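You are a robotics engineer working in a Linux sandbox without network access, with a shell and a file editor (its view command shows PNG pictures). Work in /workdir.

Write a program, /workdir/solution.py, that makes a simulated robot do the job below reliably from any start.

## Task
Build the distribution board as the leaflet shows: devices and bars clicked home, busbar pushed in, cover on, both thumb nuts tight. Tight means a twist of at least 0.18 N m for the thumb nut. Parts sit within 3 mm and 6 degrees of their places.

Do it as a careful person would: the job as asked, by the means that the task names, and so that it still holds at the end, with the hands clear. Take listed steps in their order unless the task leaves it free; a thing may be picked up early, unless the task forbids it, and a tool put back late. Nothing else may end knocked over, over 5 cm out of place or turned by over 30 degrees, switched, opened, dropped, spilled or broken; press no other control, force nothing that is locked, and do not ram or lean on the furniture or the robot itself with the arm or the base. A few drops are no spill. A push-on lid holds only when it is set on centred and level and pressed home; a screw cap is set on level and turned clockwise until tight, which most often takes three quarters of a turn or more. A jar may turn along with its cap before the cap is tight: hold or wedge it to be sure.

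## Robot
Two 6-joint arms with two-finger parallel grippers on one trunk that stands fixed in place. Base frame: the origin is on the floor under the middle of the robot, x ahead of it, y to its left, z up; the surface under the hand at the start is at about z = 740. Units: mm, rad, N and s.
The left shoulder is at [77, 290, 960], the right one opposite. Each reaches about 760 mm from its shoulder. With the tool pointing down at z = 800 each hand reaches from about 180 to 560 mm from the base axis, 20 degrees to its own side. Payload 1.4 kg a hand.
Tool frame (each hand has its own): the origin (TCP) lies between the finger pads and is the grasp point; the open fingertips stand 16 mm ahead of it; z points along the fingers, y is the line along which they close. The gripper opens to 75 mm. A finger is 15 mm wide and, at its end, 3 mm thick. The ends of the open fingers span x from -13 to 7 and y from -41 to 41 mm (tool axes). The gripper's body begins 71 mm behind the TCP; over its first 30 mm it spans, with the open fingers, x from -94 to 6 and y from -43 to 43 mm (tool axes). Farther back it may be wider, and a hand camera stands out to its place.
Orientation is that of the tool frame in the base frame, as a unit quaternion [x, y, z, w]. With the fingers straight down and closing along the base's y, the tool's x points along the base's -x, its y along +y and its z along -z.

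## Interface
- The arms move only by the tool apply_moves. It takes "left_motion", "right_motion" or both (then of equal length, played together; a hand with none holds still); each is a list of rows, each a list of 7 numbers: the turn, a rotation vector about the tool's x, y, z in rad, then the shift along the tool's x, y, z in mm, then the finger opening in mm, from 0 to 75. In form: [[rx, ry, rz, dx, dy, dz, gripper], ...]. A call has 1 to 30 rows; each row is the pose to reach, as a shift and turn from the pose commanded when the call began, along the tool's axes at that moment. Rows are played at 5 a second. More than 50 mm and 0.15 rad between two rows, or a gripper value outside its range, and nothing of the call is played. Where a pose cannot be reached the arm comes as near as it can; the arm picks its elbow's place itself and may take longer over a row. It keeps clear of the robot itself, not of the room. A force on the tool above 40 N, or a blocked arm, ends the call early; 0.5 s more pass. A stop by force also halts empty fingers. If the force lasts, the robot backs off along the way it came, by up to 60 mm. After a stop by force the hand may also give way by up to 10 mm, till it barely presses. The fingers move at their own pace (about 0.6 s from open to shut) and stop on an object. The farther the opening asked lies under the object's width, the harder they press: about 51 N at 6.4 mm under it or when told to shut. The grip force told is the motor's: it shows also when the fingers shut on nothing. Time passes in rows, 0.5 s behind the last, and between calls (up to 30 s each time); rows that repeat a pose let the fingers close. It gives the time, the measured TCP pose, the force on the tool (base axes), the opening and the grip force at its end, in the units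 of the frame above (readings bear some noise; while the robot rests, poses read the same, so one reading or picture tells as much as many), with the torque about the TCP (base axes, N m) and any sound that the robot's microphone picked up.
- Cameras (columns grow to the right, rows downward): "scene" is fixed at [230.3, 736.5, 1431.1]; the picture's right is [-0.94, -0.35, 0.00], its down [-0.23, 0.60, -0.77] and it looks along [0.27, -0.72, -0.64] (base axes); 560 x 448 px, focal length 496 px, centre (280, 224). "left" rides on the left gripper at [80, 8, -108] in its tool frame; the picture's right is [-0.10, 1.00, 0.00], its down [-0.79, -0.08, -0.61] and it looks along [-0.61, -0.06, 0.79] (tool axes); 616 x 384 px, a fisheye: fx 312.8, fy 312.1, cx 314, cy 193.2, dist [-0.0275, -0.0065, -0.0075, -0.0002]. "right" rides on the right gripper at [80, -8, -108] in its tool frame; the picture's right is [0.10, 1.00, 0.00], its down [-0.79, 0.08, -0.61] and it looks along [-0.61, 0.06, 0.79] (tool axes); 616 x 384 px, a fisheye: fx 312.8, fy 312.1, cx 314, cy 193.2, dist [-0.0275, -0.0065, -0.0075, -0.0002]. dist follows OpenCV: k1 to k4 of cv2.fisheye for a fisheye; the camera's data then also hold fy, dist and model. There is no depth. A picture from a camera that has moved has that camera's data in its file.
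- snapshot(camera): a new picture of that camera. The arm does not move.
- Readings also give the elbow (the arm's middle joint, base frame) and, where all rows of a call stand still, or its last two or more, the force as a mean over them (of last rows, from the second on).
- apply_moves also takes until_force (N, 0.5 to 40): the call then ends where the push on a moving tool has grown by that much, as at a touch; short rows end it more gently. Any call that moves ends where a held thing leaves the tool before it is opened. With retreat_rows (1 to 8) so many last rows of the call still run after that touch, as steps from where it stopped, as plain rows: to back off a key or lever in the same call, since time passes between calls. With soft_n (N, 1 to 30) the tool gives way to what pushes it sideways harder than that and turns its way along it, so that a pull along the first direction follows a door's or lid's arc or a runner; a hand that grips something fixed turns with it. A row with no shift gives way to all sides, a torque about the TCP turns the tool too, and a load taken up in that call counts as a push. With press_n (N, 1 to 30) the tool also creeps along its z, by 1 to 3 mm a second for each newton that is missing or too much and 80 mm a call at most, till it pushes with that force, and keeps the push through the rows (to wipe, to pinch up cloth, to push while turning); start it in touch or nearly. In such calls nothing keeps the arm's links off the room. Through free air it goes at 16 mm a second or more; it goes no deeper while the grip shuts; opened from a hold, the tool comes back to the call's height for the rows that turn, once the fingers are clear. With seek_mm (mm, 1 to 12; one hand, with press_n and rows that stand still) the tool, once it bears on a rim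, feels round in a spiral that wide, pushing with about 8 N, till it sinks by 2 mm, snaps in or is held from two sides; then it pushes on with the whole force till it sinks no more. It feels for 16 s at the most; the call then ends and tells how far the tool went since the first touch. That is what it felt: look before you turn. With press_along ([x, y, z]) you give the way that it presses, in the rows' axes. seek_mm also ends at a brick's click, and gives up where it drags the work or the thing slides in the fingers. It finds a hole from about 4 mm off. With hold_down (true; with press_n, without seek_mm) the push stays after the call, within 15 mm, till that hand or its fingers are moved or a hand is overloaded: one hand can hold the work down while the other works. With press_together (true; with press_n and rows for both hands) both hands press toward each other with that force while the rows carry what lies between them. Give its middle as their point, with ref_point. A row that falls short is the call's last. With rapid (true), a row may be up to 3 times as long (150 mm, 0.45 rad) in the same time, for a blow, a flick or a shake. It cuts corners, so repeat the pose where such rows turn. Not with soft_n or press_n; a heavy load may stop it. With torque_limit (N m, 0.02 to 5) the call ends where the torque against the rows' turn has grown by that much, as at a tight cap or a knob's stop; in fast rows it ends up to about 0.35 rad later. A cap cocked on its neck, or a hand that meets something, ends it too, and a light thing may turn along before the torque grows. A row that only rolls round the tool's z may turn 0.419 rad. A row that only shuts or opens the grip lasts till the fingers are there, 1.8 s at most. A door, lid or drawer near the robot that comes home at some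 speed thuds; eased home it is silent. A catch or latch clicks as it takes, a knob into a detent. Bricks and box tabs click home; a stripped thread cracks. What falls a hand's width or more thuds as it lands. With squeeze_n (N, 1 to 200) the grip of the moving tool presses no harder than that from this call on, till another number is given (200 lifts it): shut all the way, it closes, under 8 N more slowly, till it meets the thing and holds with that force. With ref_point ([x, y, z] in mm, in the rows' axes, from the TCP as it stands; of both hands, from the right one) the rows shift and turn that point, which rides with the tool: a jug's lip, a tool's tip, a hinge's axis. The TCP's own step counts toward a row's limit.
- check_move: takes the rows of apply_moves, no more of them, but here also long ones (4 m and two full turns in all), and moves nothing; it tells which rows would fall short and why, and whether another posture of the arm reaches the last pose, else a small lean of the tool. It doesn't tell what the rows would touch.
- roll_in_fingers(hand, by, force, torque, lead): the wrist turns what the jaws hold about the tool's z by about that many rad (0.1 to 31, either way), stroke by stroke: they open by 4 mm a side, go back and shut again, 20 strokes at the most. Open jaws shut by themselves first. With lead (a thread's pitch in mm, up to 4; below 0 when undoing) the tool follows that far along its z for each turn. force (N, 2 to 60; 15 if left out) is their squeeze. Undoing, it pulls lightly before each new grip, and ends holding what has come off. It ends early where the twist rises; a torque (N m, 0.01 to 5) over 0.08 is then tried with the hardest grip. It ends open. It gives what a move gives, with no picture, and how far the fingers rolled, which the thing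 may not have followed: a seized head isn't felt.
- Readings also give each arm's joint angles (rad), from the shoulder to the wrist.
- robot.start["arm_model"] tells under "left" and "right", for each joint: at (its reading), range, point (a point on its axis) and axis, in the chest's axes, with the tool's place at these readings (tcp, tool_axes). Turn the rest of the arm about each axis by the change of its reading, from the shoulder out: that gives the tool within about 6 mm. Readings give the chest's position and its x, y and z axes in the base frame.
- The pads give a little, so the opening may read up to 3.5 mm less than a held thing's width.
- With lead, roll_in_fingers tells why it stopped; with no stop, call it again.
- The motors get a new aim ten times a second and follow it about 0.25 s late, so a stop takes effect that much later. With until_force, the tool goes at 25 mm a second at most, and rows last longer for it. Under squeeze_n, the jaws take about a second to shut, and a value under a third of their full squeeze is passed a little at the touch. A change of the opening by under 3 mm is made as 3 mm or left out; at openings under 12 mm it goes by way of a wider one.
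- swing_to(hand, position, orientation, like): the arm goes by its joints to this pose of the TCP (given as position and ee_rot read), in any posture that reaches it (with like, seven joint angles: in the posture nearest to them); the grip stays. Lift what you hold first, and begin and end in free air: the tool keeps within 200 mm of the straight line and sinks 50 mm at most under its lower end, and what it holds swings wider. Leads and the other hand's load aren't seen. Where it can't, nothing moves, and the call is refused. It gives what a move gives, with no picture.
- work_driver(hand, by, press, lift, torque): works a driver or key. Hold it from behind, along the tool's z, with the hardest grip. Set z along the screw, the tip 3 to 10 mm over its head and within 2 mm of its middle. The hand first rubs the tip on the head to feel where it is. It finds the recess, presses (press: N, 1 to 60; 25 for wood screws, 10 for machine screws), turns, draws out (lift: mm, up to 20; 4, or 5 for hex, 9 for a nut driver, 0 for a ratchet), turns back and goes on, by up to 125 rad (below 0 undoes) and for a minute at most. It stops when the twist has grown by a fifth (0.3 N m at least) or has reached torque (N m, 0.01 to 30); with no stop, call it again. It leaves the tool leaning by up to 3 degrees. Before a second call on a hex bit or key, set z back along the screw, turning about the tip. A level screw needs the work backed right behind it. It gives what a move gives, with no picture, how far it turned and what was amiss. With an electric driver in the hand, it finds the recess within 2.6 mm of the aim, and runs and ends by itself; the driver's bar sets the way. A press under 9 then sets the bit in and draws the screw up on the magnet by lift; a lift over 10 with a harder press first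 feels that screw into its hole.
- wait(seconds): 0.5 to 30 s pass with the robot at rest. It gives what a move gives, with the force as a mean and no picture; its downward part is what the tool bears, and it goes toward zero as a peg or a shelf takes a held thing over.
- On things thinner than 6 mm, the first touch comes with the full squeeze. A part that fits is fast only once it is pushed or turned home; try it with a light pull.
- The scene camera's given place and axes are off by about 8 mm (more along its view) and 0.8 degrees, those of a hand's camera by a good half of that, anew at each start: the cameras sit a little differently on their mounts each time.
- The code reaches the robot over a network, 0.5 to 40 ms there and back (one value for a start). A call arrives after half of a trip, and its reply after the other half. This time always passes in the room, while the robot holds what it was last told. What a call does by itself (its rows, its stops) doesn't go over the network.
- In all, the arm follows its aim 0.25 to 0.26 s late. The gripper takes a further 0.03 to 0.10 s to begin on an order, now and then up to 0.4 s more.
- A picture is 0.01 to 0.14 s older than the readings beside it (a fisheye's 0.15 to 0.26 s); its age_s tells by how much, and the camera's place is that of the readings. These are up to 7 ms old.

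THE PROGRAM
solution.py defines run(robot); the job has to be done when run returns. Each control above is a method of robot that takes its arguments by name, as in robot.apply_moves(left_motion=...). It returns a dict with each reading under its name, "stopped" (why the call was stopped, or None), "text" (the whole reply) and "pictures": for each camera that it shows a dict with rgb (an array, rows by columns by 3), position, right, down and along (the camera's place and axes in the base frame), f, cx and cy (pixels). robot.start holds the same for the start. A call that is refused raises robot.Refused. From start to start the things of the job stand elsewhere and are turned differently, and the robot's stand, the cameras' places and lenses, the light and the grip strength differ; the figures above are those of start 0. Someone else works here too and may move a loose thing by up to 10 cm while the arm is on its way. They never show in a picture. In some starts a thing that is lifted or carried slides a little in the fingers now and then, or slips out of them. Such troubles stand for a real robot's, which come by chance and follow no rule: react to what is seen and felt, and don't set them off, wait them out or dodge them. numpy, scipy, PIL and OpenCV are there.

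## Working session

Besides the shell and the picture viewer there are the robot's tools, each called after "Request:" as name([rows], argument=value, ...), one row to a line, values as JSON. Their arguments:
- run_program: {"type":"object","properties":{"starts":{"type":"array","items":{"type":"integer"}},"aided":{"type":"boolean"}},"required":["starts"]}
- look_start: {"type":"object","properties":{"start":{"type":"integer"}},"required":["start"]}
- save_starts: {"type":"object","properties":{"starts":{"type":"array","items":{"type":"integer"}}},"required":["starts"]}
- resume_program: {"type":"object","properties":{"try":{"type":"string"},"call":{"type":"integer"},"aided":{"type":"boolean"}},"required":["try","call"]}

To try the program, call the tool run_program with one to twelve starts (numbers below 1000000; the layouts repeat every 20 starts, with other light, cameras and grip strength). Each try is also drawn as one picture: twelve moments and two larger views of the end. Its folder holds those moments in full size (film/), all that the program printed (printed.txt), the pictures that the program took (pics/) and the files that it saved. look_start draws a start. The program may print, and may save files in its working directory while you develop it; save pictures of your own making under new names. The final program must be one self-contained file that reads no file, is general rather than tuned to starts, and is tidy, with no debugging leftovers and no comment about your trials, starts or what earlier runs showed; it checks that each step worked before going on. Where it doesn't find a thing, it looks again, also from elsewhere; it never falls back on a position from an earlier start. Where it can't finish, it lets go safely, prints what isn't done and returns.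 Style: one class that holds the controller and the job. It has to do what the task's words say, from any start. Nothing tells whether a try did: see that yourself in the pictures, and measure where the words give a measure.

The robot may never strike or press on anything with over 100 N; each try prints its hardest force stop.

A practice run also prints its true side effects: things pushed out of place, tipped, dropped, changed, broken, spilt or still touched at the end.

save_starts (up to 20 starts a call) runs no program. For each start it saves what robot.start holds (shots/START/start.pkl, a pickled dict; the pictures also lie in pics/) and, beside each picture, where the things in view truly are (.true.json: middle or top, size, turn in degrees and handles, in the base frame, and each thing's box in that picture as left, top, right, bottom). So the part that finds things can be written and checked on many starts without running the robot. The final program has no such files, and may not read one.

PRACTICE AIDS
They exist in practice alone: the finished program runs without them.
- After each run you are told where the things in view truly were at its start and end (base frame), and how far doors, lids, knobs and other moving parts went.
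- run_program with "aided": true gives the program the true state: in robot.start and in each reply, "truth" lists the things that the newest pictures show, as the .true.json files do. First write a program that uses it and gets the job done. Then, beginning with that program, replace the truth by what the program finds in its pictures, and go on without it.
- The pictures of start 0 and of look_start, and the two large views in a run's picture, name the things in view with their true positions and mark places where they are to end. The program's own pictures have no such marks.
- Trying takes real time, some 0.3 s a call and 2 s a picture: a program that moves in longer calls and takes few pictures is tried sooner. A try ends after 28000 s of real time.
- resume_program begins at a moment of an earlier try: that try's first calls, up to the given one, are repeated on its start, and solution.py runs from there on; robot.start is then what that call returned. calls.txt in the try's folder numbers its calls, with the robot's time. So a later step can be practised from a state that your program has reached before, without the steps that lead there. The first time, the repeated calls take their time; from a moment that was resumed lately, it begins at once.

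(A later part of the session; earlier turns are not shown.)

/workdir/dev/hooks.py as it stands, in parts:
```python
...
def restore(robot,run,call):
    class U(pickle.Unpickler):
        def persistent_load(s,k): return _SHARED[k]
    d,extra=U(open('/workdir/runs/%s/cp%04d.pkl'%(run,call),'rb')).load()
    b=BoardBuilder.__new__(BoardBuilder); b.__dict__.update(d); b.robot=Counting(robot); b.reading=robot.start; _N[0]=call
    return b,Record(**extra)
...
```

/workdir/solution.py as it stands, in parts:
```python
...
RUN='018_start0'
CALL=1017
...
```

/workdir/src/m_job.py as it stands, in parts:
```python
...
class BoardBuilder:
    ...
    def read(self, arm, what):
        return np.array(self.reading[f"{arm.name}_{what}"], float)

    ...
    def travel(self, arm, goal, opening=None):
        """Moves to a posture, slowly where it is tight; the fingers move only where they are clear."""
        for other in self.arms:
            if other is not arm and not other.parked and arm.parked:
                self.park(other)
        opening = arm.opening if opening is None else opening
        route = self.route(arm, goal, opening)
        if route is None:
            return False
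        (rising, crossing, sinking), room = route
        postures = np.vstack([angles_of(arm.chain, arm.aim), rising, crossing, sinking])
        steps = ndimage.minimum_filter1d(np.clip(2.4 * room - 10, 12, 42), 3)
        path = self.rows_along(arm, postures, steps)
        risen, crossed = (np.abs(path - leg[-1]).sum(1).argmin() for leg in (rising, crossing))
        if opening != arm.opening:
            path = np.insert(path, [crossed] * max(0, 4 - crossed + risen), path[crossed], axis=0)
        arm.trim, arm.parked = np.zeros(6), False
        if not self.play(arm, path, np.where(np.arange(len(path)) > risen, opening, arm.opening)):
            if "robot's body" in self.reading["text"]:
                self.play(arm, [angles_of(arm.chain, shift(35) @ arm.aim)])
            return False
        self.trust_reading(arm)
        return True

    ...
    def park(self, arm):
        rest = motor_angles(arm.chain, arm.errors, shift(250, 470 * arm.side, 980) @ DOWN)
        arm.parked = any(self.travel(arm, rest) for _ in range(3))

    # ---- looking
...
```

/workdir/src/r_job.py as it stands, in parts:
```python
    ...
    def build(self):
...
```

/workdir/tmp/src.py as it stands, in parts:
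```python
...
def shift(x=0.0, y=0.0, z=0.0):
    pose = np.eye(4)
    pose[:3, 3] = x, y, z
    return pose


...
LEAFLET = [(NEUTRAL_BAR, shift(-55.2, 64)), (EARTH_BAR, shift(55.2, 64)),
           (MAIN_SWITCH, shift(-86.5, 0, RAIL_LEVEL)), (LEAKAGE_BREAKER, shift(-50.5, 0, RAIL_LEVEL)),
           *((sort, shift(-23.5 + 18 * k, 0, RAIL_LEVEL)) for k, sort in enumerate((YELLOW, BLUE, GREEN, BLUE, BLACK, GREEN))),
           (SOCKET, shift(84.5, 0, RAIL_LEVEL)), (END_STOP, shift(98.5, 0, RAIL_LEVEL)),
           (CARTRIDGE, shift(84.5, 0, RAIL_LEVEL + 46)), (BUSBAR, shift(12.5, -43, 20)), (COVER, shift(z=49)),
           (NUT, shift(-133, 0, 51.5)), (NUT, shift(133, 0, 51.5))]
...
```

```bash
cd /workdir && cat dev/hooks.py dev/e6.py dev/e8.py dev/e7.py dev/truthpose.py dev/build.py dev/lg.sh dev/raw.sh; dev/raw.sh 021_start0 0 1165 | head -40
```

```text
import pickle, time, os, json
np.set_printoptions(precision=2,suppress=True,linewidth=220)
_LOG=open('log.txt','w',buffering=1); _N=[0]; _T0=time.time()
class Counting:
    def __init__(self,r): self.r=r; self.start=r.start; self.Refused=r.Refused
    def __getattr__(self,k):
        f=getattr(self.r,k)
        def g(**kw): _N[0]+=1; return f(**kw)
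        return g
def _log(self,*a): print('%.1f'%self.reading['clock'],*[('%.2f'%x if isinstance(x,float) else x) for x in a],file=_LOG)
def _extra(r): return ' | '.join(l[:300] for l in r['text'].split('\n') if not l.startswith(('left_','right_','chest','clock','stops so','right joints','left joints')))
LIMIT=2400
def _log_move(self,arm,rows,options):
    if self.reading['clock']>LIMIT: raise RuntimeError('time limit')
    r=self.reading; m=self.read_pose(arm)
    _log(self,'  #%d'%_N[0],arm.name[0],len(rows),'rows',m[:3,3].round(1),'err',(m[:3,3]-arm.aim[:3,3]).round(1),'F',self.read(arm,'ft_force'),'w',r[arm.name+'_width'],'g',r[arm.name+'_grasp_force'],options or '',_extra(r))
_V=[0]
def _log_view(self,view,reply):
    view.n=_V[0]; _V[0]+=1; a=view.arm
    self.truth=reply.get('truth')
    pickle.dump(dict(hand=a.name,rgb=reply['pictures'][a.name]['rgb'],lens=a.lens,opening=view.opening,angles=view.angles,chain=a.chain,errors=a.errors,mount=a.mount,board=self.board,truth=reply.get('truth'),clock=self.reading['clock'],grip=a.grip,held=a.held and a.held.sort.name,loose=[(p.sort.name,p.pose) for p in self.loose],mounted=[(p.sort.name,p.seat) for p in self.mounted],other=[(o.chain,o.errors,self.angles(o)) for o in self.arms if o is not a][0]),open('v%03d.pkl'%view.n,'wb'))
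    _log(self,'  #%d'%_N[0],'view',view.n,a.name)
def _log_plan(self,p,m):
    lean=lambda P:np.degrees(np.arccos(-(P@m.grip)[2,2]))
    self.log('PLAN',p.sort.name,m.arm.name,m.cost,'w',m.width,'lean',lean(p.pose),lean(self.board@m.seat if m.place is None else m.place),'skew',m.skew,'at',middle_of(p).round(),'seat' if m.place is None else m.place[:3,3],'real %.0f cpu %.0f'%(time.time()-_T0,time.process_time()))
_SHARED={**{s.name:s for s,_ in LEAFLET},**{'seat%d'%k:s for k,(_,s) in enumerate(LEAFLET)}}
def _checkpoint(self,tag,**extra):
    class P(pickle.Pickler):
        def persistent_id(s,o):
            for k,v in _SHARED.items():
                if v is o: return k
    with open('cp%04d.pkl'%_N[0],'wb') as f: P(f).dump(({k:v for k,v in self.__dict__.items() if k not in('robot','reading','views')},extra))
    self.log('CHECKPOINT',tag,_N[0])
def restore(robot,run,call):
    class U(pickle.Unpickler):
        def persistent_load(s,k): return _SHARED[k]
    d,extra=U(open('/workdir/runs/%s/cp%04d.pkl'%(run,call),'rb')).load()
    b=BoardBuilder.__new__(BoardBuilder); b.__dict__.update(d); b.robot=Counting(robot); b.reading=robot.start; _N[0]=call
    return b,Record(**extra)
BoardBuilder.log=_log; BoardBuilder.log_move=_log_move; BoardBuilder.log_view=_log_view; BoardBuilder.log_plan=_log_plan; BoardBuilder.checkpoint=_checkpoint
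def from_truth(b,T):
    parts=parts_from_truth(T)
    for p in parts: p.pose=b.gauge@p.pose; p.cleared=False
    return parts
def _find_missing(b):
    for p in b.missing:
        P=middle_of(p); arm=b.arms[int(P[1]>0)]
        for d in ((0.2,0,-1),(0.6,0,-1),(0,0.5,-1)):
            if b.look_at(arm,(P[0],P[1],740),d,280): pass
        T=[t for t in b.robot.start['truth']] if False else b.truth
        new=[q for q in from_truth(b,T) if q.sort is p.sort or ('breaker' in q.sort.name and 'breaker' in p.sort.name and not 'leak' in q.sort.name+p.sort.name)]
        new=[q for q in new if all(np.linalg.norm(middle_of(q)-middle_of(o))>15 for o in b.loose) and all(np.linalg.norm(middle_of(q)-carry(b.board@o.seat,o.sort.middle))>8 for o in b.mounted)]
        b.log('REFIND',p.sort.name,len(new))
        if new: p.pose=min(new,key=lambda q:apart(q.pose,p.pose)[0]).pose; b.loose.append(p)
    b.missing=[]
BoardBuilder.find_missing=_find_missing
def survey(b,arm):
    for x,y,d in ((600,40,(0.45,-0.3,-1)),(600,230,(0.45,0,-1)),(600,420,(0.45,0.2,-1)),(300,440,(-0.1,0.2,-1)),(300,250,(-0.2,0,-1)),(300,60,(-0.1,-0.3,-1))):
        v=b.look_at(arm,(x,y*arm.side,740),np.multiply(d,(1,arm.side,1)),300); b.log('survey',x,y,v is not None)
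def run(robot):
    b=BoardBuilder(Counting(robot)); T=robot.start['truth']; b.gauge=np.eye(4); b.loose=from_truth(b,T)
    key=[k for k in range(20) if json.load(open(f'/workdir/shots/{k}/pics/000_scene.true.json'))['things'][0]['centre']==T[0]['centre']][0]
    B=json.load(open('/workdir/tmp/boards.json'))[str(key)]; TB=shift(B[0],B[1],748)@turn(Z,B[2]); b.board=TB
    for arm in b.arms: b.park(arm)
    for arm in b.arms: b.calibrate_arm(arm); survey(b,arm)
    b.gauge=b.board@inverse(TB); b.loose=from_truth(b,T); b.log('gauge',b.board[:3,3]-TB[:3,3],apart(b.board,TB))
    b.leaflet=(shape(box("white",(0,150),190,(0,330)),500),shift(b.board[0,3]+200,b.board[1,3],740)@turn(Y,25))
    if not SURVEY_ONLY: b.build()
    for arm in b.arms: b.park(arm)
def _screw(b,arm,board,seat):
    b.push(arm,b.pose(arm),0*Z)
    for k in range(6):
        r=b.robot.roll_in_fingers(hand=arm.name,by=6.0,force=15,torque=0.25,lead=1.0); b.note(r)
        b.log('ROLL',untwist(inverse(board@seat)@b.pose(arm))*[1,1,1,57,57,57],b.read(arm,'ft_torque'),_extra(r)); b.log(r['text'] if k==0 else '')
        if r['stopped']: break
    arm.aim=b.read_pose(arm); arm.opening=40; p=arm.held; b.let_go(arm); b.inspect(arm,p,seat); p.seat=seat; b.mounted.append(p)
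BoardBuilder.screw_on=_screw
def run(robot):
    b,_=restore(robot,RUN,CALL); b.gauge=shift(-4.82,4.91); b.mishaps=[]
    for s,_ in LEAFLET: s.grips=None
    b.park(b.arms[0]); b.log('parked',b.arms[0].parked)
    b.build()
    for arm in b.arms: b.park(arm)
def run(robot):
    b,_=restore(robot,RUN,CALL); b.gauge=shift(-4.82,4.91)
    for s,_ in LEAFLET: s.grips=None
    for p in b.loose:
        if p.sort is END_STOP: p.pose=shift(*middle_of(p))@turn(Z,180)@shift(*-middle_of(p))@p.pose
    b.loose.append(Record(sort=NUT,pose=shift(647-4.8,-296+4.9,740),cleared=True))
    b.build()
    for arm in b.arms: b.park(arm)
SORTS={'comb busbar':BUSBAR,'board cover':COVER,'main switch':MAIN_SWITCH,'earth leakage breaker':LEAKAGE_BREAKER,'arrester socket':SOCKET,'end stop':END_STOP,'arrester cartridge':CARTRIDGE,'neutral bar':NEUTRAL_BAR,'earth bar':EARTH_BAR,'thumb nut':NUT}
def parts_from_truth(T):
    out=[]; br=iter((YELLOW,BLUE,GREEN,BLUE,BLACK,GREEN))
    for t in T:
        sort=next(br) if t['name']=='circuit breaker' else SORTS[t['name']]
        R=turn(Z,t['yaw'])
        if t['tilt']>45: R=R@turn(X,90) if 'bar' in t['name'] else R@(turn(Z,180) if (sort is MAIN_SWITCH or sort is LEAKAGE_BREAKER) else np.eye(4))@turn(Y,-90)
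        W=shift(*t['centre'])@R@shift(*-sort.middle); W[2,3]+=740-carry(W,sort.form.corners)[...,2].min()
        out.append(Record(sort=sort,pose=W))
    return out
import sys,glob,re
def source():
    src=''
    for f in sorted(glob.glob('/workdir/src/[a-z]_*.py')):
        t=open(f).read().strip('\n')
        src+=('' if not src else '\n\n' if t.startswith('    ') else '\n\n\n')+t
    return src+'\n'
if __name__=='__main__':
    # build.py final | build.py dev [experiment.py ...] [NAME=value ...]
    src=source()
    if sys.argv[1]=='final':
        src=''.join(l for l in src.splitlines(True) if not l.rstrip().endswith('# dev'))
    else:
        src+='\n\n'+open('/workdir/dev/hooks.py').read()+''.join('\n'+(f+'\n' if '=' in f else open('/workdir/dev/'+f).read()) for f in sys.argv[2:])
    compile(src,'solution.py','exec'); open('/workdir/solution.py','w').write(src); print(len(src.splitlines()),'lines')
#!/bin/bash
# lg.sh run [from] [to] : compact log
awk -v a=${2:-0} -v b=${3:-99999} '$1>=a && $1<=b' /workdir/runs/$1/log.txt | grep -E "PLAN|refit| grip|SHORT|INSPECT|PRESS|LOST|NONE|ROUTE|ROLL|heard|stopped|EARLY|REFIND|WONT|gauge|FOUND|REPLAN|BLOCKED|NUT|Error" | sed -E 's/ real [0-9]+ cpu [0-9]+//; s/ +/ /g; s/\[ /[/g; s/ \]/]/g; s/; the commanded.*//; s/earth leakage breaker/RCD/; s/breaker/br/; s/\.00//g; s/ rows \[[^]]*\]//; s/ w [0-9.]+ g [0-9.]+//' | cut -c1-170
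#!/bin/bash
awk -v a=$2 -v b=$3 '$1>=a && $1<=b' /workdir/runs/$1/log.txt | sed -E 's/ +/ /g; s/\[ /[/g; s/ \]/]/g; s/; the commanded.*//; s/\.00//g; s/ rows//' | grep -v "${4:-XXX}" | cut -c1-150
1151.8 #1018 r 24 [280.1 190.4 770.7] err [-161.9 461.8 -171.6] F [-0.1 0.3 -0.7] w 56.40 g 0.10 right hand out of reach, approached as far as the arm
1152.5 #1019 r 1 [318.1 193.1 779.3] err [3. 2.7 8.6] F [-0.3 -1.7 0.7] w 56.40 g 0 
1153.7 #1020 r 24 [316.9 190.9 798.6] err [-7.3 632.3 -154.6] F [0.7 0.7 -1.4] w 56.40 g 0 right hand out of reach, approached as far as the arm can: 
1154.5 #1021 r 23 [316.9 190.9 798.4] err [65.7 658.8 -178.7] F [0.3 0.3 -0.5] w 56.40 g 0 right hand out of reach, approached as far as the arm can: 
1154.5 parked False
1154.5 CHECKPOINT step 1021
1154.5 PLAN thumb nut right 10.36 w 25.30 lean 0 0 skew 0 at [382. -248. 746.] [280. 0. 740.] real 9 cpu 5
1159.3 #1022 r 21 [316.9 190.9 798.5] err [-67.8 437.6 -5.3] F [-0.1 0.1 -0.3] w 56.40 g 0.10 right hand out of reach, approached as far as the arm ca
1159.3 CHECKPOINT step 1022
1159.3 PLAN thumb nut right 10.36 w 25.30 lean 0 0 skew 0 at [382. -248. 746.] [280. 0. 740.] real 14 cpu 9
1164.2 #1023 r 24 [316.7 190.7 798.5] err [-69.1 438.2 -5.3] F [-0.5 -0.3 0.] w 35.50 g 0 right hand out of reach, approached as far as the arm can: r
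1164.2 CHECKPOINT step 1023
1164.2 PLAN thumb nut right 10.40 w 25.30 lean 0 0 skew 0 at [382. -248. 746.] [280. 0. 740.] real 21 cpu 12
```

```bash
cd /workdir && head -8 runs/021_start0/log.txt | cut -c1-600; ls runs/021_start0; tail -5 runs/021_start0/calls.txt | cut -c1-300
```

```text
1151.8   #1018 r 24 rows [280.1 190.4 770.7] err [-161.9  461.8 -171.6] F [-0.1  0.3 -0.7] w 56.40 g 0.10  right hand out of reach, approached as far as the arm can: row 1 (row 1: the arm would meet the robot's body; short by 12.0 mm and 0.0 rad)
1152.5   #1019 r 1 rows [318.1 193.1 779.3] err [3.  2.7 8.6] F [-0.3 -1.7  0.7] w 56.40 g 0.00  
1153.7   #1020 r 24 rows [316.9 190.9 798.6] err [  -7.3  632.3 -154.6] F [ 0.7  0.7 -1.4] w 56.40 g 0.00  right hand out of reach, approached as far as the arm can: row 3 (row 3: the arm would meet the other arm; short by 6.0 mm and 0.0 rad)
1154.5   #1021 r 23 rows [316.9 190.9 798.4] err [  65.7  658.8 -178.7] F [ 0.3  0.3 -0.5] w 56.40 g 0.00  right hand out of reach, approached as far as the arm can: row 1 (row 1: the arm would meet the other arm; short by 15.0 mm and 0.0 rad)
1154.5 parked False
1154.5 CHECKPOINT step 1021
1154.5 PLAN thumb nut right 10.36 w 25.30 lean 0.00 0.00 skew 0 at [ 382. -248.  746.] [280.   0. 740.] real 9 cpu 5
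1159.3   #1022 r 21 rows [316.9 190.9 798.5] err [-67.8 437.6  -5.3] F [-0.1  0.1 -0.3] w 56.40 g 0.10  right hand out of reach, approached as far as the arm can: row 1 (row 1: the arm would meet the other arm; short by 16.0 mm and 0.0 rad)
calls.txt
cp1021.pkl
cp1022.pkl
cp1023.pkl
cp1024.pkl
cp1025.pkl
cp1026.pkl
cp1027.pkl
cp1028.pkl
cp1029.pkl
cp1030.pkl
cp1031.pkl
cp1032.pkl
cp1033.pkl
cp1034.pkl
cp1035.pkl
cp1036.pkl
film
film.png
log.txt
pics
printed.txt
solution.py
1037 1227.8 s apply_moves
1038 1228.6 s apply_moves
1039 1229.3 s apply_moves
1040 1230.1 s apply_moves
1041 1234.2 s apply_moves
```

View /workdir/runs/021_start0/film.png

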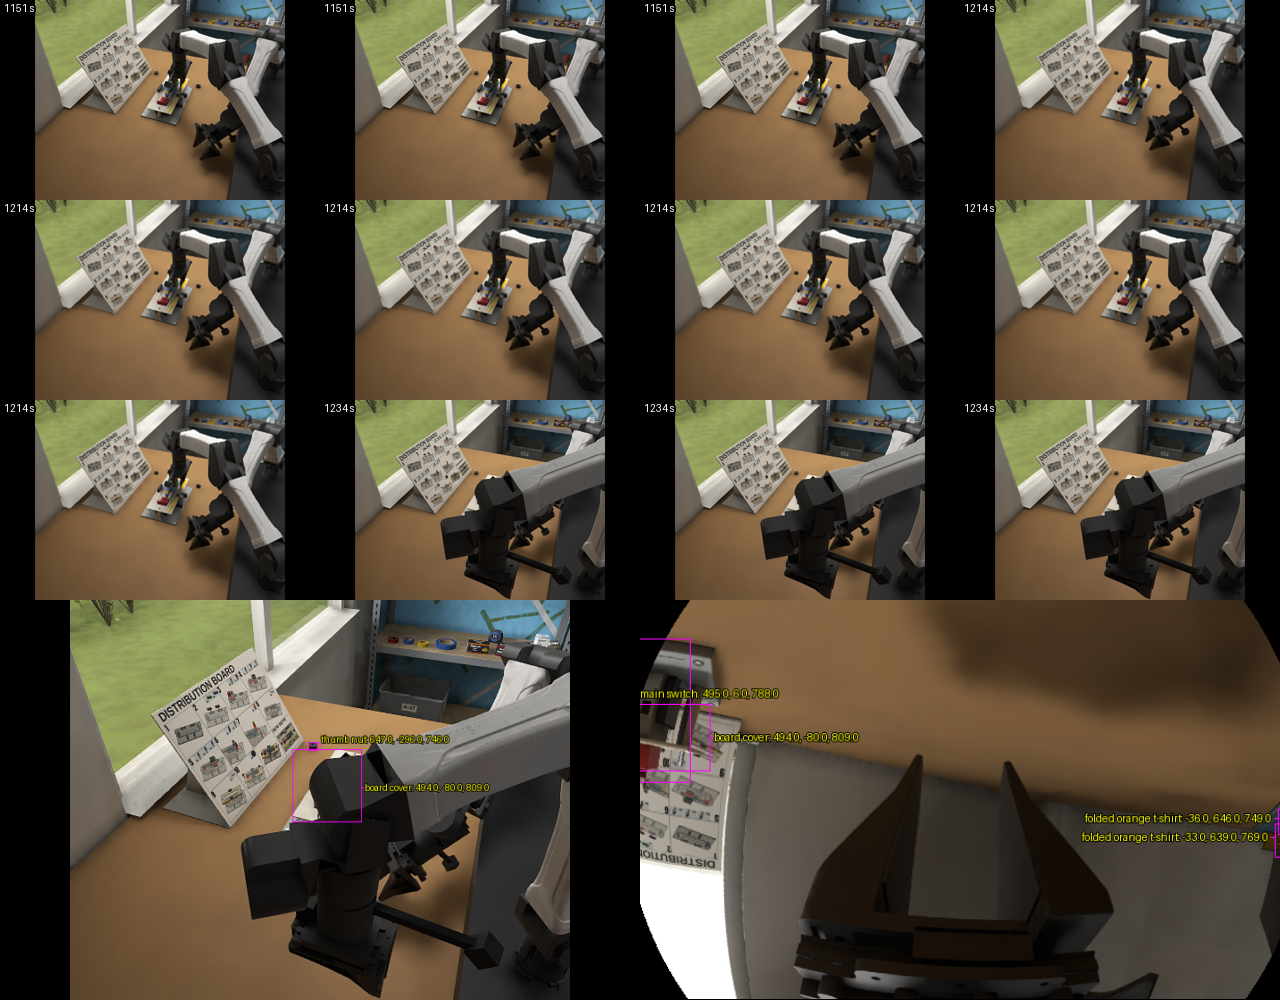

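```bash
cd /workdir && dev/raw.sh 018_start0 1080 1160 "servo" | head -70
```

```text
1082.3 #950 l 17 [440.6 -86.1 866.2] err [-1.4 4.9 -0.7] F [-1.8 1.9 -1.2] w 47.50 g 50.10 left hand out of reach, approached as far as the arm can: r
1082.3 CHECKPOINT step 950
1085.7 #951 l 14 [514.3 242.9 783.2] err [3.6 -3.8 0.6] F [-1. -0.1 -1.1] w 47.50 g 51 
1086.5 #952 l 1 [514.6 242. 783.9] err [0.3 -0.9 0.7] F [-0.2 -0.3 -1.4] w 47.50 g 50.70 
1086.5 #953 view 25 left
1086.5 grip 0.46 866.50 [-0.34 0.02 -0.09 0.24 0.31 0.22]
1088.1 #954 l 2 [510.3 245.2 771.7] err [-0.6 -1.7 1.9] F [-0.5 0.2 -0.9] w 47.50 g 50.80 
1088.8 #955 l 1 [509.2 246.6 768.5] err [-2.1 -1.4 0.1] F [-1.1 0.3 -0.9] w 47.50 g 50.80 
1089.5 #956 l 1 [511. 247.3 769.6] err [-1.4 -0.9 0.3] F [0.2 -0.7 -1.6] w 47.50 g 51 
1090.2 #957 l 1 [508.7 246.8 762.4] err [4.8 0.9 11.4] F [-0.8 -0.4 5.7] w 47.50 g 50.70 
1090.2 down [-2.21 -0.83 -0.34 -0.06 0.45 -0.03]
1091.0 #958 l 1 [508.5 246.5 763.6] err [-0.9 -0.8 1.4] F [0.3 0.4 0.1] w 47.50 g 51.10 
1092.1 #959 l 2 [509.5 246.1 764.3] err [0.1 -1.2 2.1] F [-0.5 0.3 -0.1] w 57.60 g 0.20 
1093.4 #960 l 4 [505. 233.8 804.7] err [0.5 0.7 -1.1] F [2.4 -0.4 -1.] w 57.60 g 0.10 
1093.4 PLAN cover left 9.14 w 46 lean 20 20 skew 0 at [518. 300. 751.] seat real 342 cpu 24
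1095.1 #961 l 5 [504.4 232.1 805.1] err [1.5 0.1 -0.5] F [-0.3 -0.2 -0.5] w 57.60 g 0 
1095.8 #962 l 1 [504.4 232.1 805.1] err [0.8 0. -0.3] F [1.2 -0.2 0.4] w 57.60 g 0 
1095.8 #963 view 26 left
1095.8 refit cover 0.46 918 [-0.26 -0.16 0.72] 0.41
1097.5 #964 l 2 [508.1 238.7 790.] err [2.6 -0.8 5.1] F [0.2 -0.1 0.2] w 57.60 g 0.10 
1098.2 #965 l 1 [504.8 238.7 784.9] err [1.2 -1.3 3.6] F [-2.4 0.1 0.5] w 57.60 g 0 
1099.1 #966 l 2 [507.1 244.5 772.5] err [1.4 -0.5 4.5] F [-1.5 0.9 0.6] w 57.60 g 0 
1099.9 #967 l 1 [508.9 247.1 764.9] err [2.3 -0.1 5.] F [0.3 0.2 0.5] w 57.60 g 0.10 
1101.5 #968 l 2 [508.8 246.8 765.] err [2.2 -0.4 5.1] F [0.2 -0.7 1.4] w 47.50 g 50.40 
1102.4 #969 l 2 [508.8 246.8 765.] err [2.2 -0.4 5.1] F [0.8 -0.8 0.6] w 47.50 g 51.40 
1103.3 #970 l 2 [502.4 247.2 772.3] err [-4.4 0. -6.] F [1. 0.2 -1.7] w 47.50 g 50.60 
1106.7 #971 l 14 [439.9 -87.3 872.5] err [-2.9 3.7 4.2] F [-1.6 1.8 -2.1] w 47.50 g 51.20 left hand out of reach, approached as far as the arm can: ro
1106.7 CHECKPOINT step 971
1109.9 #972 l 13 [514.1 247.3 784.6] err [3.1 -0.1 0.6] F [-0.3 0.4 -1.2] w 47.50 g 51.60 
1110.6 #973 l 1 [514.1 247.5 784.4] err [-0. 0.2 -0.2] F [-0.8 0.3 -0.9] w 47.50 g 51.10 
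1110.6 #974 view 27 left
1110.6 grip 0.45 874.50 [0.67 0.01 -0.8 0.23 0.4 0.25]
1112.2 #975 l 2 [510.3 246.9 771.8] err [-0.4 0.4 0.3] F [-0.3 0.7 -2.4] w 47.50 g 50.50 
1112.9 #976 l 1 [507.6 245.6 764.1] err [4.9 1.5 11.3] F [-0.8 -0.1 4.] w 47.50 g 50.70 
1112.9 down [-2.96 -1.99 -0.49 -0.24 0.46 0.1]
1113.6 #977 l 1 [507.2 245.8 765.6] err [-0.5 0.3 1.6] F [1.7 0.3 -0.4] w 47.50 g 51 
1114.7 #978 l 2 [507.3 246. 765.2] err [-0.4 0.5 1.2] F [-0.3 0.2 0.1] w 57.60 g 0.10 
1116.0 #979 l 4 [501.4 230.4 807.] err [-0.6 -0.9 -1.] F [3.1 -1. -0.6] w 57.60 g 0 
1116.0 PLAN cover left 13.74 w 11 lean 20 20 skew 0 at [517. 299. 751.] seat real 368 cpu 26
1119.5 #980 l 13 [490.4 253.2 806.5] err [-0.5 -1.3 0.4] F [-1.1 -0.5 -0.8] w 20.50 g 0.10 
1120.2 #981 l 1 [490.4 253.1 806.7] err [-0.2 -0.8 0.4] F [-0.5 -0.6 -0.1] w 20.50 g 0 
1120.2 #982 view 28 left
1120.2 refit cover 0.52 538 [-0.18 4.12 0.62] 0.24
1121.7 #983 l 2 [497. 256.2 788.3] err [-1.4 0.7 3.3] F [-1.8 0. 0.4] w 20.50 g 0.10 
1122.4 #984 l 1 [500.9 254.9 786.8] err [1.6 -0.2 4.1] F [-0.5 0.8 0.7] w 20.50 g 0 
1123.1 #985 l 1 [499.4 255.8 785.3] err [1.9 0.3 3.9] F [-0.8 -0.6 0.7] w 20.50 g 0.10 
1124.0 #986 l 2 [501.2 253.3 770.9] err [0. -0.3 2.9] F [-1.5 -0.2 -0.2] w 20.50 g 0.10 
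1124.8 #987 l 1 [505.1 252.6 763.4] err [0.2 -0.3 2.3] F [-3. 0.4 1.1] w 20.50 g 0.10 
1125.9 #988 l 2 [505.9 252.6 764.] err [1. -0.3 2.9] F [0.6 -0.5 1.3] w 11.60 g 50.30 
1126.8 #989 l 2 [505.8 252.6 764.] err [0.9 -0.3 2.9] F [-0.5 0.2 1.3] w 11.60 g 51.40 
1127.7 #990 l 2 [498.9 252.3 771.4] err [-6.6 -0.7 -8.1] F [-0.1 -0.3 -1.7] w 11.60 g 51.10 
1131.2 #991 l 14 [441.8 -85.2 863.8] err [-2.3 2.9 -2.2] F [1.4 -2. -1.7] w 11.60 g 51.20 
1131.9 #992 l 1 [441.9 -85.3 863.3] err [-1.4 1.8 -2.] F [0.6 -0.6 -0.7] w 11.60 g 50.90 
1131.9 #993 view 29 left
1131.9 grip 0.52 428 [-0.33 -0.12 -0.95 0.31 -0.26 -0.07]
1131.9 local board 0.67 735.50 [-0.69 1.82 1.9 0.17 -0.14 -0.02]
1133.4 #994 l 1 [442.3 -84.9 857.9] err [-3.2 2.2 -5.9] F [0.2 -1.6 -1.8] w 11.60 g 51.10 
1134.1 #995 l 1 [445.2 -87.3 865.7] err [-2.5 1.2 -2.2] F [-2.3 1.2 -1.3] w 11.60 g 51.30 
1134.9 #996 l 1 [446.5 -89. 862.4] err [-1.5 -0.6 -2.1] F [1.9 -2.5 -0.4] w 11.60 g 51.30 the left upper arm leant on something, up to 5 N
1135.6 #997 l 1 [445.5 -86.1 858.6] err [-1.8 1. -4.9] F [1.9 -0.7 -0.6] w 11.60 g 51.30 
1136.4 #998 l 1 [445.6 -86. 860.6] err [-1.7 1.8 -4.1] F [-2.1 3.3 -1.1] w 11.60 g 50.60 
1137.2 #999 l 1 [447.2 -87.7 863.] err [-0.1 0.9 -1.] F [3.1 -2.9 -0.6] w 11.60 g 50.90 
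1138.0 #1000 l 1 [443.6 -85. 851.5] err [-2.5 3.2 -9.8] F [1.7 -1.2 -2.] w 11.60 g 51.20 
1138.7 #1001 l 1 [444.4 -88.1 858.] err [-3. 1.5 -8.2] F [2.6 -3. -2.2] w 11.60 g 51 
1139.4 #1002 l 1 [445.3 -86.8 858.4] err [-2.9 2.2 -7.8] F [0.7 -0.6 -1.8] w 11.60 g 50.40 
1140.1 #1003 l 1 [445.7 -87.2 858.4] err [-2.7 2.1 -5.4] F [0.5 -0.6 -1.2] w 11.60 g 51.20 
1140.9 #1004 l 1 [446.1 -88.1 857.6] err [-2.2 1.2 -2.3] F [-3.5 3.3 -1.2] w 11.60 g 51.10 
1141.6 #1005 l 1 [445.4 -87.5 848.7] err [-2.7 1.4 -4.3] F [-1.8 1.6 -2.] w 11.60 g 50.60 
1142.4 #1006 l 1 [445.5 -85.8 838.8] err [-2.8 3. -9.8] F [-3.2 1.4 -2.2] w 11.60 g 50.80 
1143.1 #1007 l 1 [446.3 -88. 843.2] err [-2.2 2. -4.4] F [-4.3 1.8 -0.9] w 11.60 g 51.20 
```

```bash
cd /workdir && python - <<'E'
import re
p='src/m_job.py'; s=open(p).read()
old="""        for other in self.arms:
            if other is not arm and not other.parked and arm.parked:
                self.park(other)
        opening"""
new="""        if arm.parked and not all(other.parked or self.park(other) for other in self.arms):
            return False
        opening"""
assert old in s; s=s.replace(old,new)
old="""        arm.parked = any(self.travel(arm, rest) for _ in range(3))
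"""
new="""        arm.parked = arm.parked or any(self.travel(arm, rest) for _ in range(3))
        return arm.parked
"""
assert old in s; s=s.replace(old,new)
open(p,'w').write(s)
E
cat > dev/e8.py <<'E'
def run(robot):
    b,_=restore(robot,RUN,CALL); b.gauge=shift(-4.82,4.91); b.mishaps=[]
    for s,_ in LEAFLET: s.grips=None
    b.park(b.arms[1]); b.park(b.arms[0]); b.log('parked',b.arms[0].parked,b.arms[1].parked)
    b.build()
    for arm in b.arms: b.park(arm)
E
python dev/build.py dev truthpose.py SURVEY_ONLY=False e6.py "RUN='018_start0'" CALL=1017 LIMIT=1500 e8.py
```

```text
1630 lines
```

Request:
resume_program(try="018_start0", call=1017, aided=true)

```text
start 0: the program crashed; ended at 1556 s after 108 calls; force stops 0; side effects: none; picture: runs/022_start0/film.png
truly, at the start (base frame, mm): comb busbar middle [634.0, -9.0, 747.0], turned -99.0 degrees; board cover middle [593.0, -426.0, 751.0], turned 4.0 degrees; main switch middle [457.0, 382.0, 758.0], turned 11.0 degrees; earth leakage breaker middle [328.0, -39.0, 758.0], turned 179.0 degrees; circuit breaker middle [635.0, 300.0, 777.0], turned -114.0 degrees; circuit breaker middle [533.0, 124.0, 777.0], turned -89.0 degrees; circuit breaker middle [350.0, 192.0, 777.0], turned -97.0 degrees; circuit breaker middle [389.0, 286.0, 777.0], turned -90.0 degrees; circuit breaker middle [349.0, 122.0, 777.0], turned -84.0 degrees; circuit breaker middle [495.0, 176.0, 777.0], turned -61.0 degrees; arrester socket middle [341.0, -409.0, 749.0], turned 178.0 degrees; end stop middle [242.0, -192.0, 745.0], turned -166.0 degrees; arrester cartridge middle [332.0, -146.0, 747.0], turned -19.0 degrees; neutral bar middle [546.0, -283.0, 747.0], turned -140.0 degrees; earth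 bar middle [624.0, 142.0, 747.0], turned 73.0 degrees; thumb nut middle [386.0, -252.0, 746.0], turned -71.0 degrees
truly, at the end (base frame, mm): comb busbar middle [448.0, -94.0, 776.0], turned -90.0 degrees; board cover middle [495.0, -79.0, 809.0], turned -90.0 degrees; main switch middle [495.0, 6.0, 788.0], turned -90.0 degrees; earth leakage breaker middle [495.0, -30.0, 788.0], turned -90.0 degrees; circuit breaker middle [495.0, -57.0, 788.0], turned -90.0 degrees; circuit breaker middle [495.0, -75.0, 788.0], turned -90.0 degrees; circuit breaker middle [495.0, -93.0, 788.0], turned -90.0 degrees; circuit breaker middle [495.0, -111.0, 788.0], turned -90.0 degrees; circuit breaker middle [495.0, -129.0, 788.0], turned -90.0 degrees; circuit breaker middle [495.0, -147.0, 788.0], turned -90.0 degrees; arrester socket middle [495.0, -165.0, 782.0], turned -90.0 degrees; arrester cartridge middle [495.0, -164.0, 813.0], turned -90.0 degrees; thumb nut middle [495.0, 52.0, 812.0], turned 56.0 degrees; thumb nut middle [495.0, -212.0, 807.0], turned 147.0 degrees; leaflet middle [787.0, -113.0, 873.0], turned -91.0 degrees
Traceback (most recent call last):
  File "solution.py", line 1629, in run
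    b.build()
    ~~~~~~~^^
  File "solution.py", line 1522, in build
    elif not self.advance(part):
             ~~~~~~~~~~~~^^^^^^
  File "solution.py", line 1490, in advance
    self.install(move.arm, move.seat)
    ~~~~~~~~~~~~^^^^^^^^^^^^^^^^^^^^^
  File "solution.py", line 1452, in install
    return self.screw_on(arm, board, seat)
           ~~~~~~~~~~~~~^^^^^^^^^^^^^^^^^^
  File "solution.py", line 1616, in _screw
    arm.aim=b.read_pose(arm); arm.opening=40; p=arm.held; b.let_go(arm); b.inspect(arm,p,seat); p.seat=seat; b.mounted.append(p)
                                                          ~~~~~~~~^^^^^
  File "solution.py", line 1303, in let_go
    self.aim_at(arm, self.angles(arm) + 0.5 * arm.trim, 25.0)
    ~~~~~~~~~~~^^^^^^^^^^^^^^^^^^^^^^^^^^^^^^^^^^^^^^^^^^^^^^
  File "solution.py", line 902, in aim_at
    return self.play(arm, self.rows_along(arm, np.linspace(angles_of(arm.chain, arm.aim), angles, 9), step), **options)
           ~~~~~~~~~^^^^^^^^^^^^^^^^^^^^^^^^^^^^^^^^^^^^^^^^^^^^^^^^^^^^^^^^^^^^^^^^^^^^^^^^^^^^^^^^^^^^^^^^^^^^^^^^^^^
  File "solution.py", line 883, in play
    self.log_move(arm, rows, options)  # dev
    ~~~~~~~~~~~~~^^^^^^^^^^^^^^^^^^^^
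  File "solution.py", line 1540, in _log_move
    if self.reading['clock']>LIMIT: raise RuntimeError('time limit')
                                    ^^^^^^^^^^^^^^^^^^^^^^^^^^^^^^^^
RuntimeError: time limit
```

```bash
cd /workdir && grep -n -E "ROLL|PLAN|SHORT|INSPECT|CHECKPOINT|grip|local|parked" runs/022_start0/log.txt | cut -c1-520; grep -A22 -m1 "ROLL" runs/022_start0/log.txt | cut -c1-400
```

```text
6:1162.8 parked True True
7:1162.8 CHECKPOINT step 1022
8:1162.8 PLAN thumb nut right 10.36 w 25.30 lean 0.00 0.00 skew 0 at [ 382. -248.  746.] [280.   0. 740.] real 11 cpu 5
27:1182.3 grip 0.43 37.00 [ 1.95 -0.05 -0.82  0.02 -0.1   0.01]
35:1187.2 CHECKPOINT step 1040
36:1187.2 PLAN thumb nut left 2.31 w 25.30 lean 0.00 0.00 skew 0 at [280.  -2. 746.] seat real 32 cpu 9
57:1212.8 grip 0.48 36.50 [ 1.36  0.04 -0.33 -0.04  0.59  0.03]
58:1212.8 local board 0.57 559.00 [-0.77 -1.18  0.84 -0.63  0.12  0.12]
88:1224.7 SHORT 2.70
89:1224.7 CHECKPOINT in 1070
91:1295.1 ROLL [-17.2   19.79  -1.76   3.03   2.75 -34.33] [0.02 0.02 0.03] fingers rolled: 3.491 | strokes: 7 | stopped: the grip shut on nothing
116:stopped: the grip shut on nothing
122:1299.2 local board 0.14 865.00 [-3.61 -2.   -0.19  0.01  0.18 -0.52]
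123:1299.2 INSPECT thumb nut 0.13 50.50 [ 0.7   2.58  0.05 -0.22  0.09 -0.1 ]
124:1299.2 CHECKPOINT step 1077
125:1299.2 PLAN thumb nut right 12.75 w 25.30 lean 30.00 30.00 skew 0 at [ 642. -291.  746.] [280.   0. 740.] real 113 cpu 14
145:1321.5 grip 0.58 39.00 [ 0.89 -0.06 -0.03  0.04 -1.13 -0.05]
153:1326.3 CHECKPOINT step 1096
154:1326.3 PLAN thumb nut right 2.13 w 25.30 lean 0.00 0.00 skew 0 at [276.  -4. 746.] seat real 143 cpu 17
171:1341.2 grip 0.51 37.00 [-1.07 -0.08 -0.08  0.12  0.43 -0.05]
172:1341.2 local board 0.49 496.00 [-2.72  1.32 -0.8   0.22  0.28  0.17]
190:1348.2 SHORT 5.42
191:1348.2 CHECKPOINT in 1117
193:1369.1 ROLL [  -2.87    2.69    5.97   -1.32    0.22 -162.62] [ 0.01 -0.01 -0.04] fingers rolled: 6.004 | strokes: 3
218:1398.2 ROLL [  -3.43    3.98    2.61   -1.23    0.55 -146.66] [-0.02 -0.03  0.04] fingers rolled: 6.004 | strokes: 3
220:1427.8 ROLL [  -3.38    2.45    1.37   -0.81    0.55 -130.08] [0.01 0.   0.06] fingers rolled: 6.004 | strokes: 3
222:1485.1 ROLL [  -2.98    2.57    9.39   -0.68    0.45 -112.17] [-0.02  0.04 -0.08] fingers rolled: 6.004 | strokes: 3
224:1525.3 ROLL [ -2.16   0.26   8.43  -0.36   0.18 -95.45] [-0.02 -0.03  0.02] fingers rolled: 6.004 | strokes: 3
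226:1555.5 ROLL [ -2.55  -0.6    4.92   0.04  -0.52 -78.56] [ 0.05 -0.03 -0.02] fingers rolled: 6.004 | strokes: 3
1295.1 ROLL [-17.2   19.79  -1.76   3.03   2.75 -34.33] [0.02 0.02 0.03] fingers rolled: 3.491 | strokes: 7 | stopped: the grip shut on nothing
1295.1 clock: 1295.1
left_position: [517.6, 49.5, 818.9]
left_ee_rot: [-0.218, 0.975, -0.014, 0.048]
left_ft_force: [-0.3, 0.4, 3.0]
left_mean force: [0.48, 0.21, 2.74]
left_ft_torque: [0.02, 0.02, 0.03]
left_width: 0.0
left_grasp_force: 5.9
left_joint angles: [0.447, 1.375, 0.0, 0.234, 1.44, 1.607, 0.885]
left_elbow: [311.8, 178.9, 1010.8]
right_position: [252.3, -468.8, 976.6]
right_ee_rot: [0.023, 1.0, 0.01, -0.002]
right_ft_force: [-0.6, 0.0, -0.5]
right_mean force: [0.26, -0.14, -0.08]
right_ft_torque: [0.02, -0.01, -0.03]
right_width: 35.1
right_grasp_force: 0.0
right_joint angles: [-0.634, 0.087, 0.0, 1.749, 1.321, 1.559, -0.588]
right_elbow: [94.8, -325.1, 1223.1]
chest position: [-0.0, -0.0, 959.9]
chest axes: [[1.0, 0.0, 0.0], [0.0, 1.0, 0.0], [0.0, 0.0, 1.0]]
stops so far: 1
```

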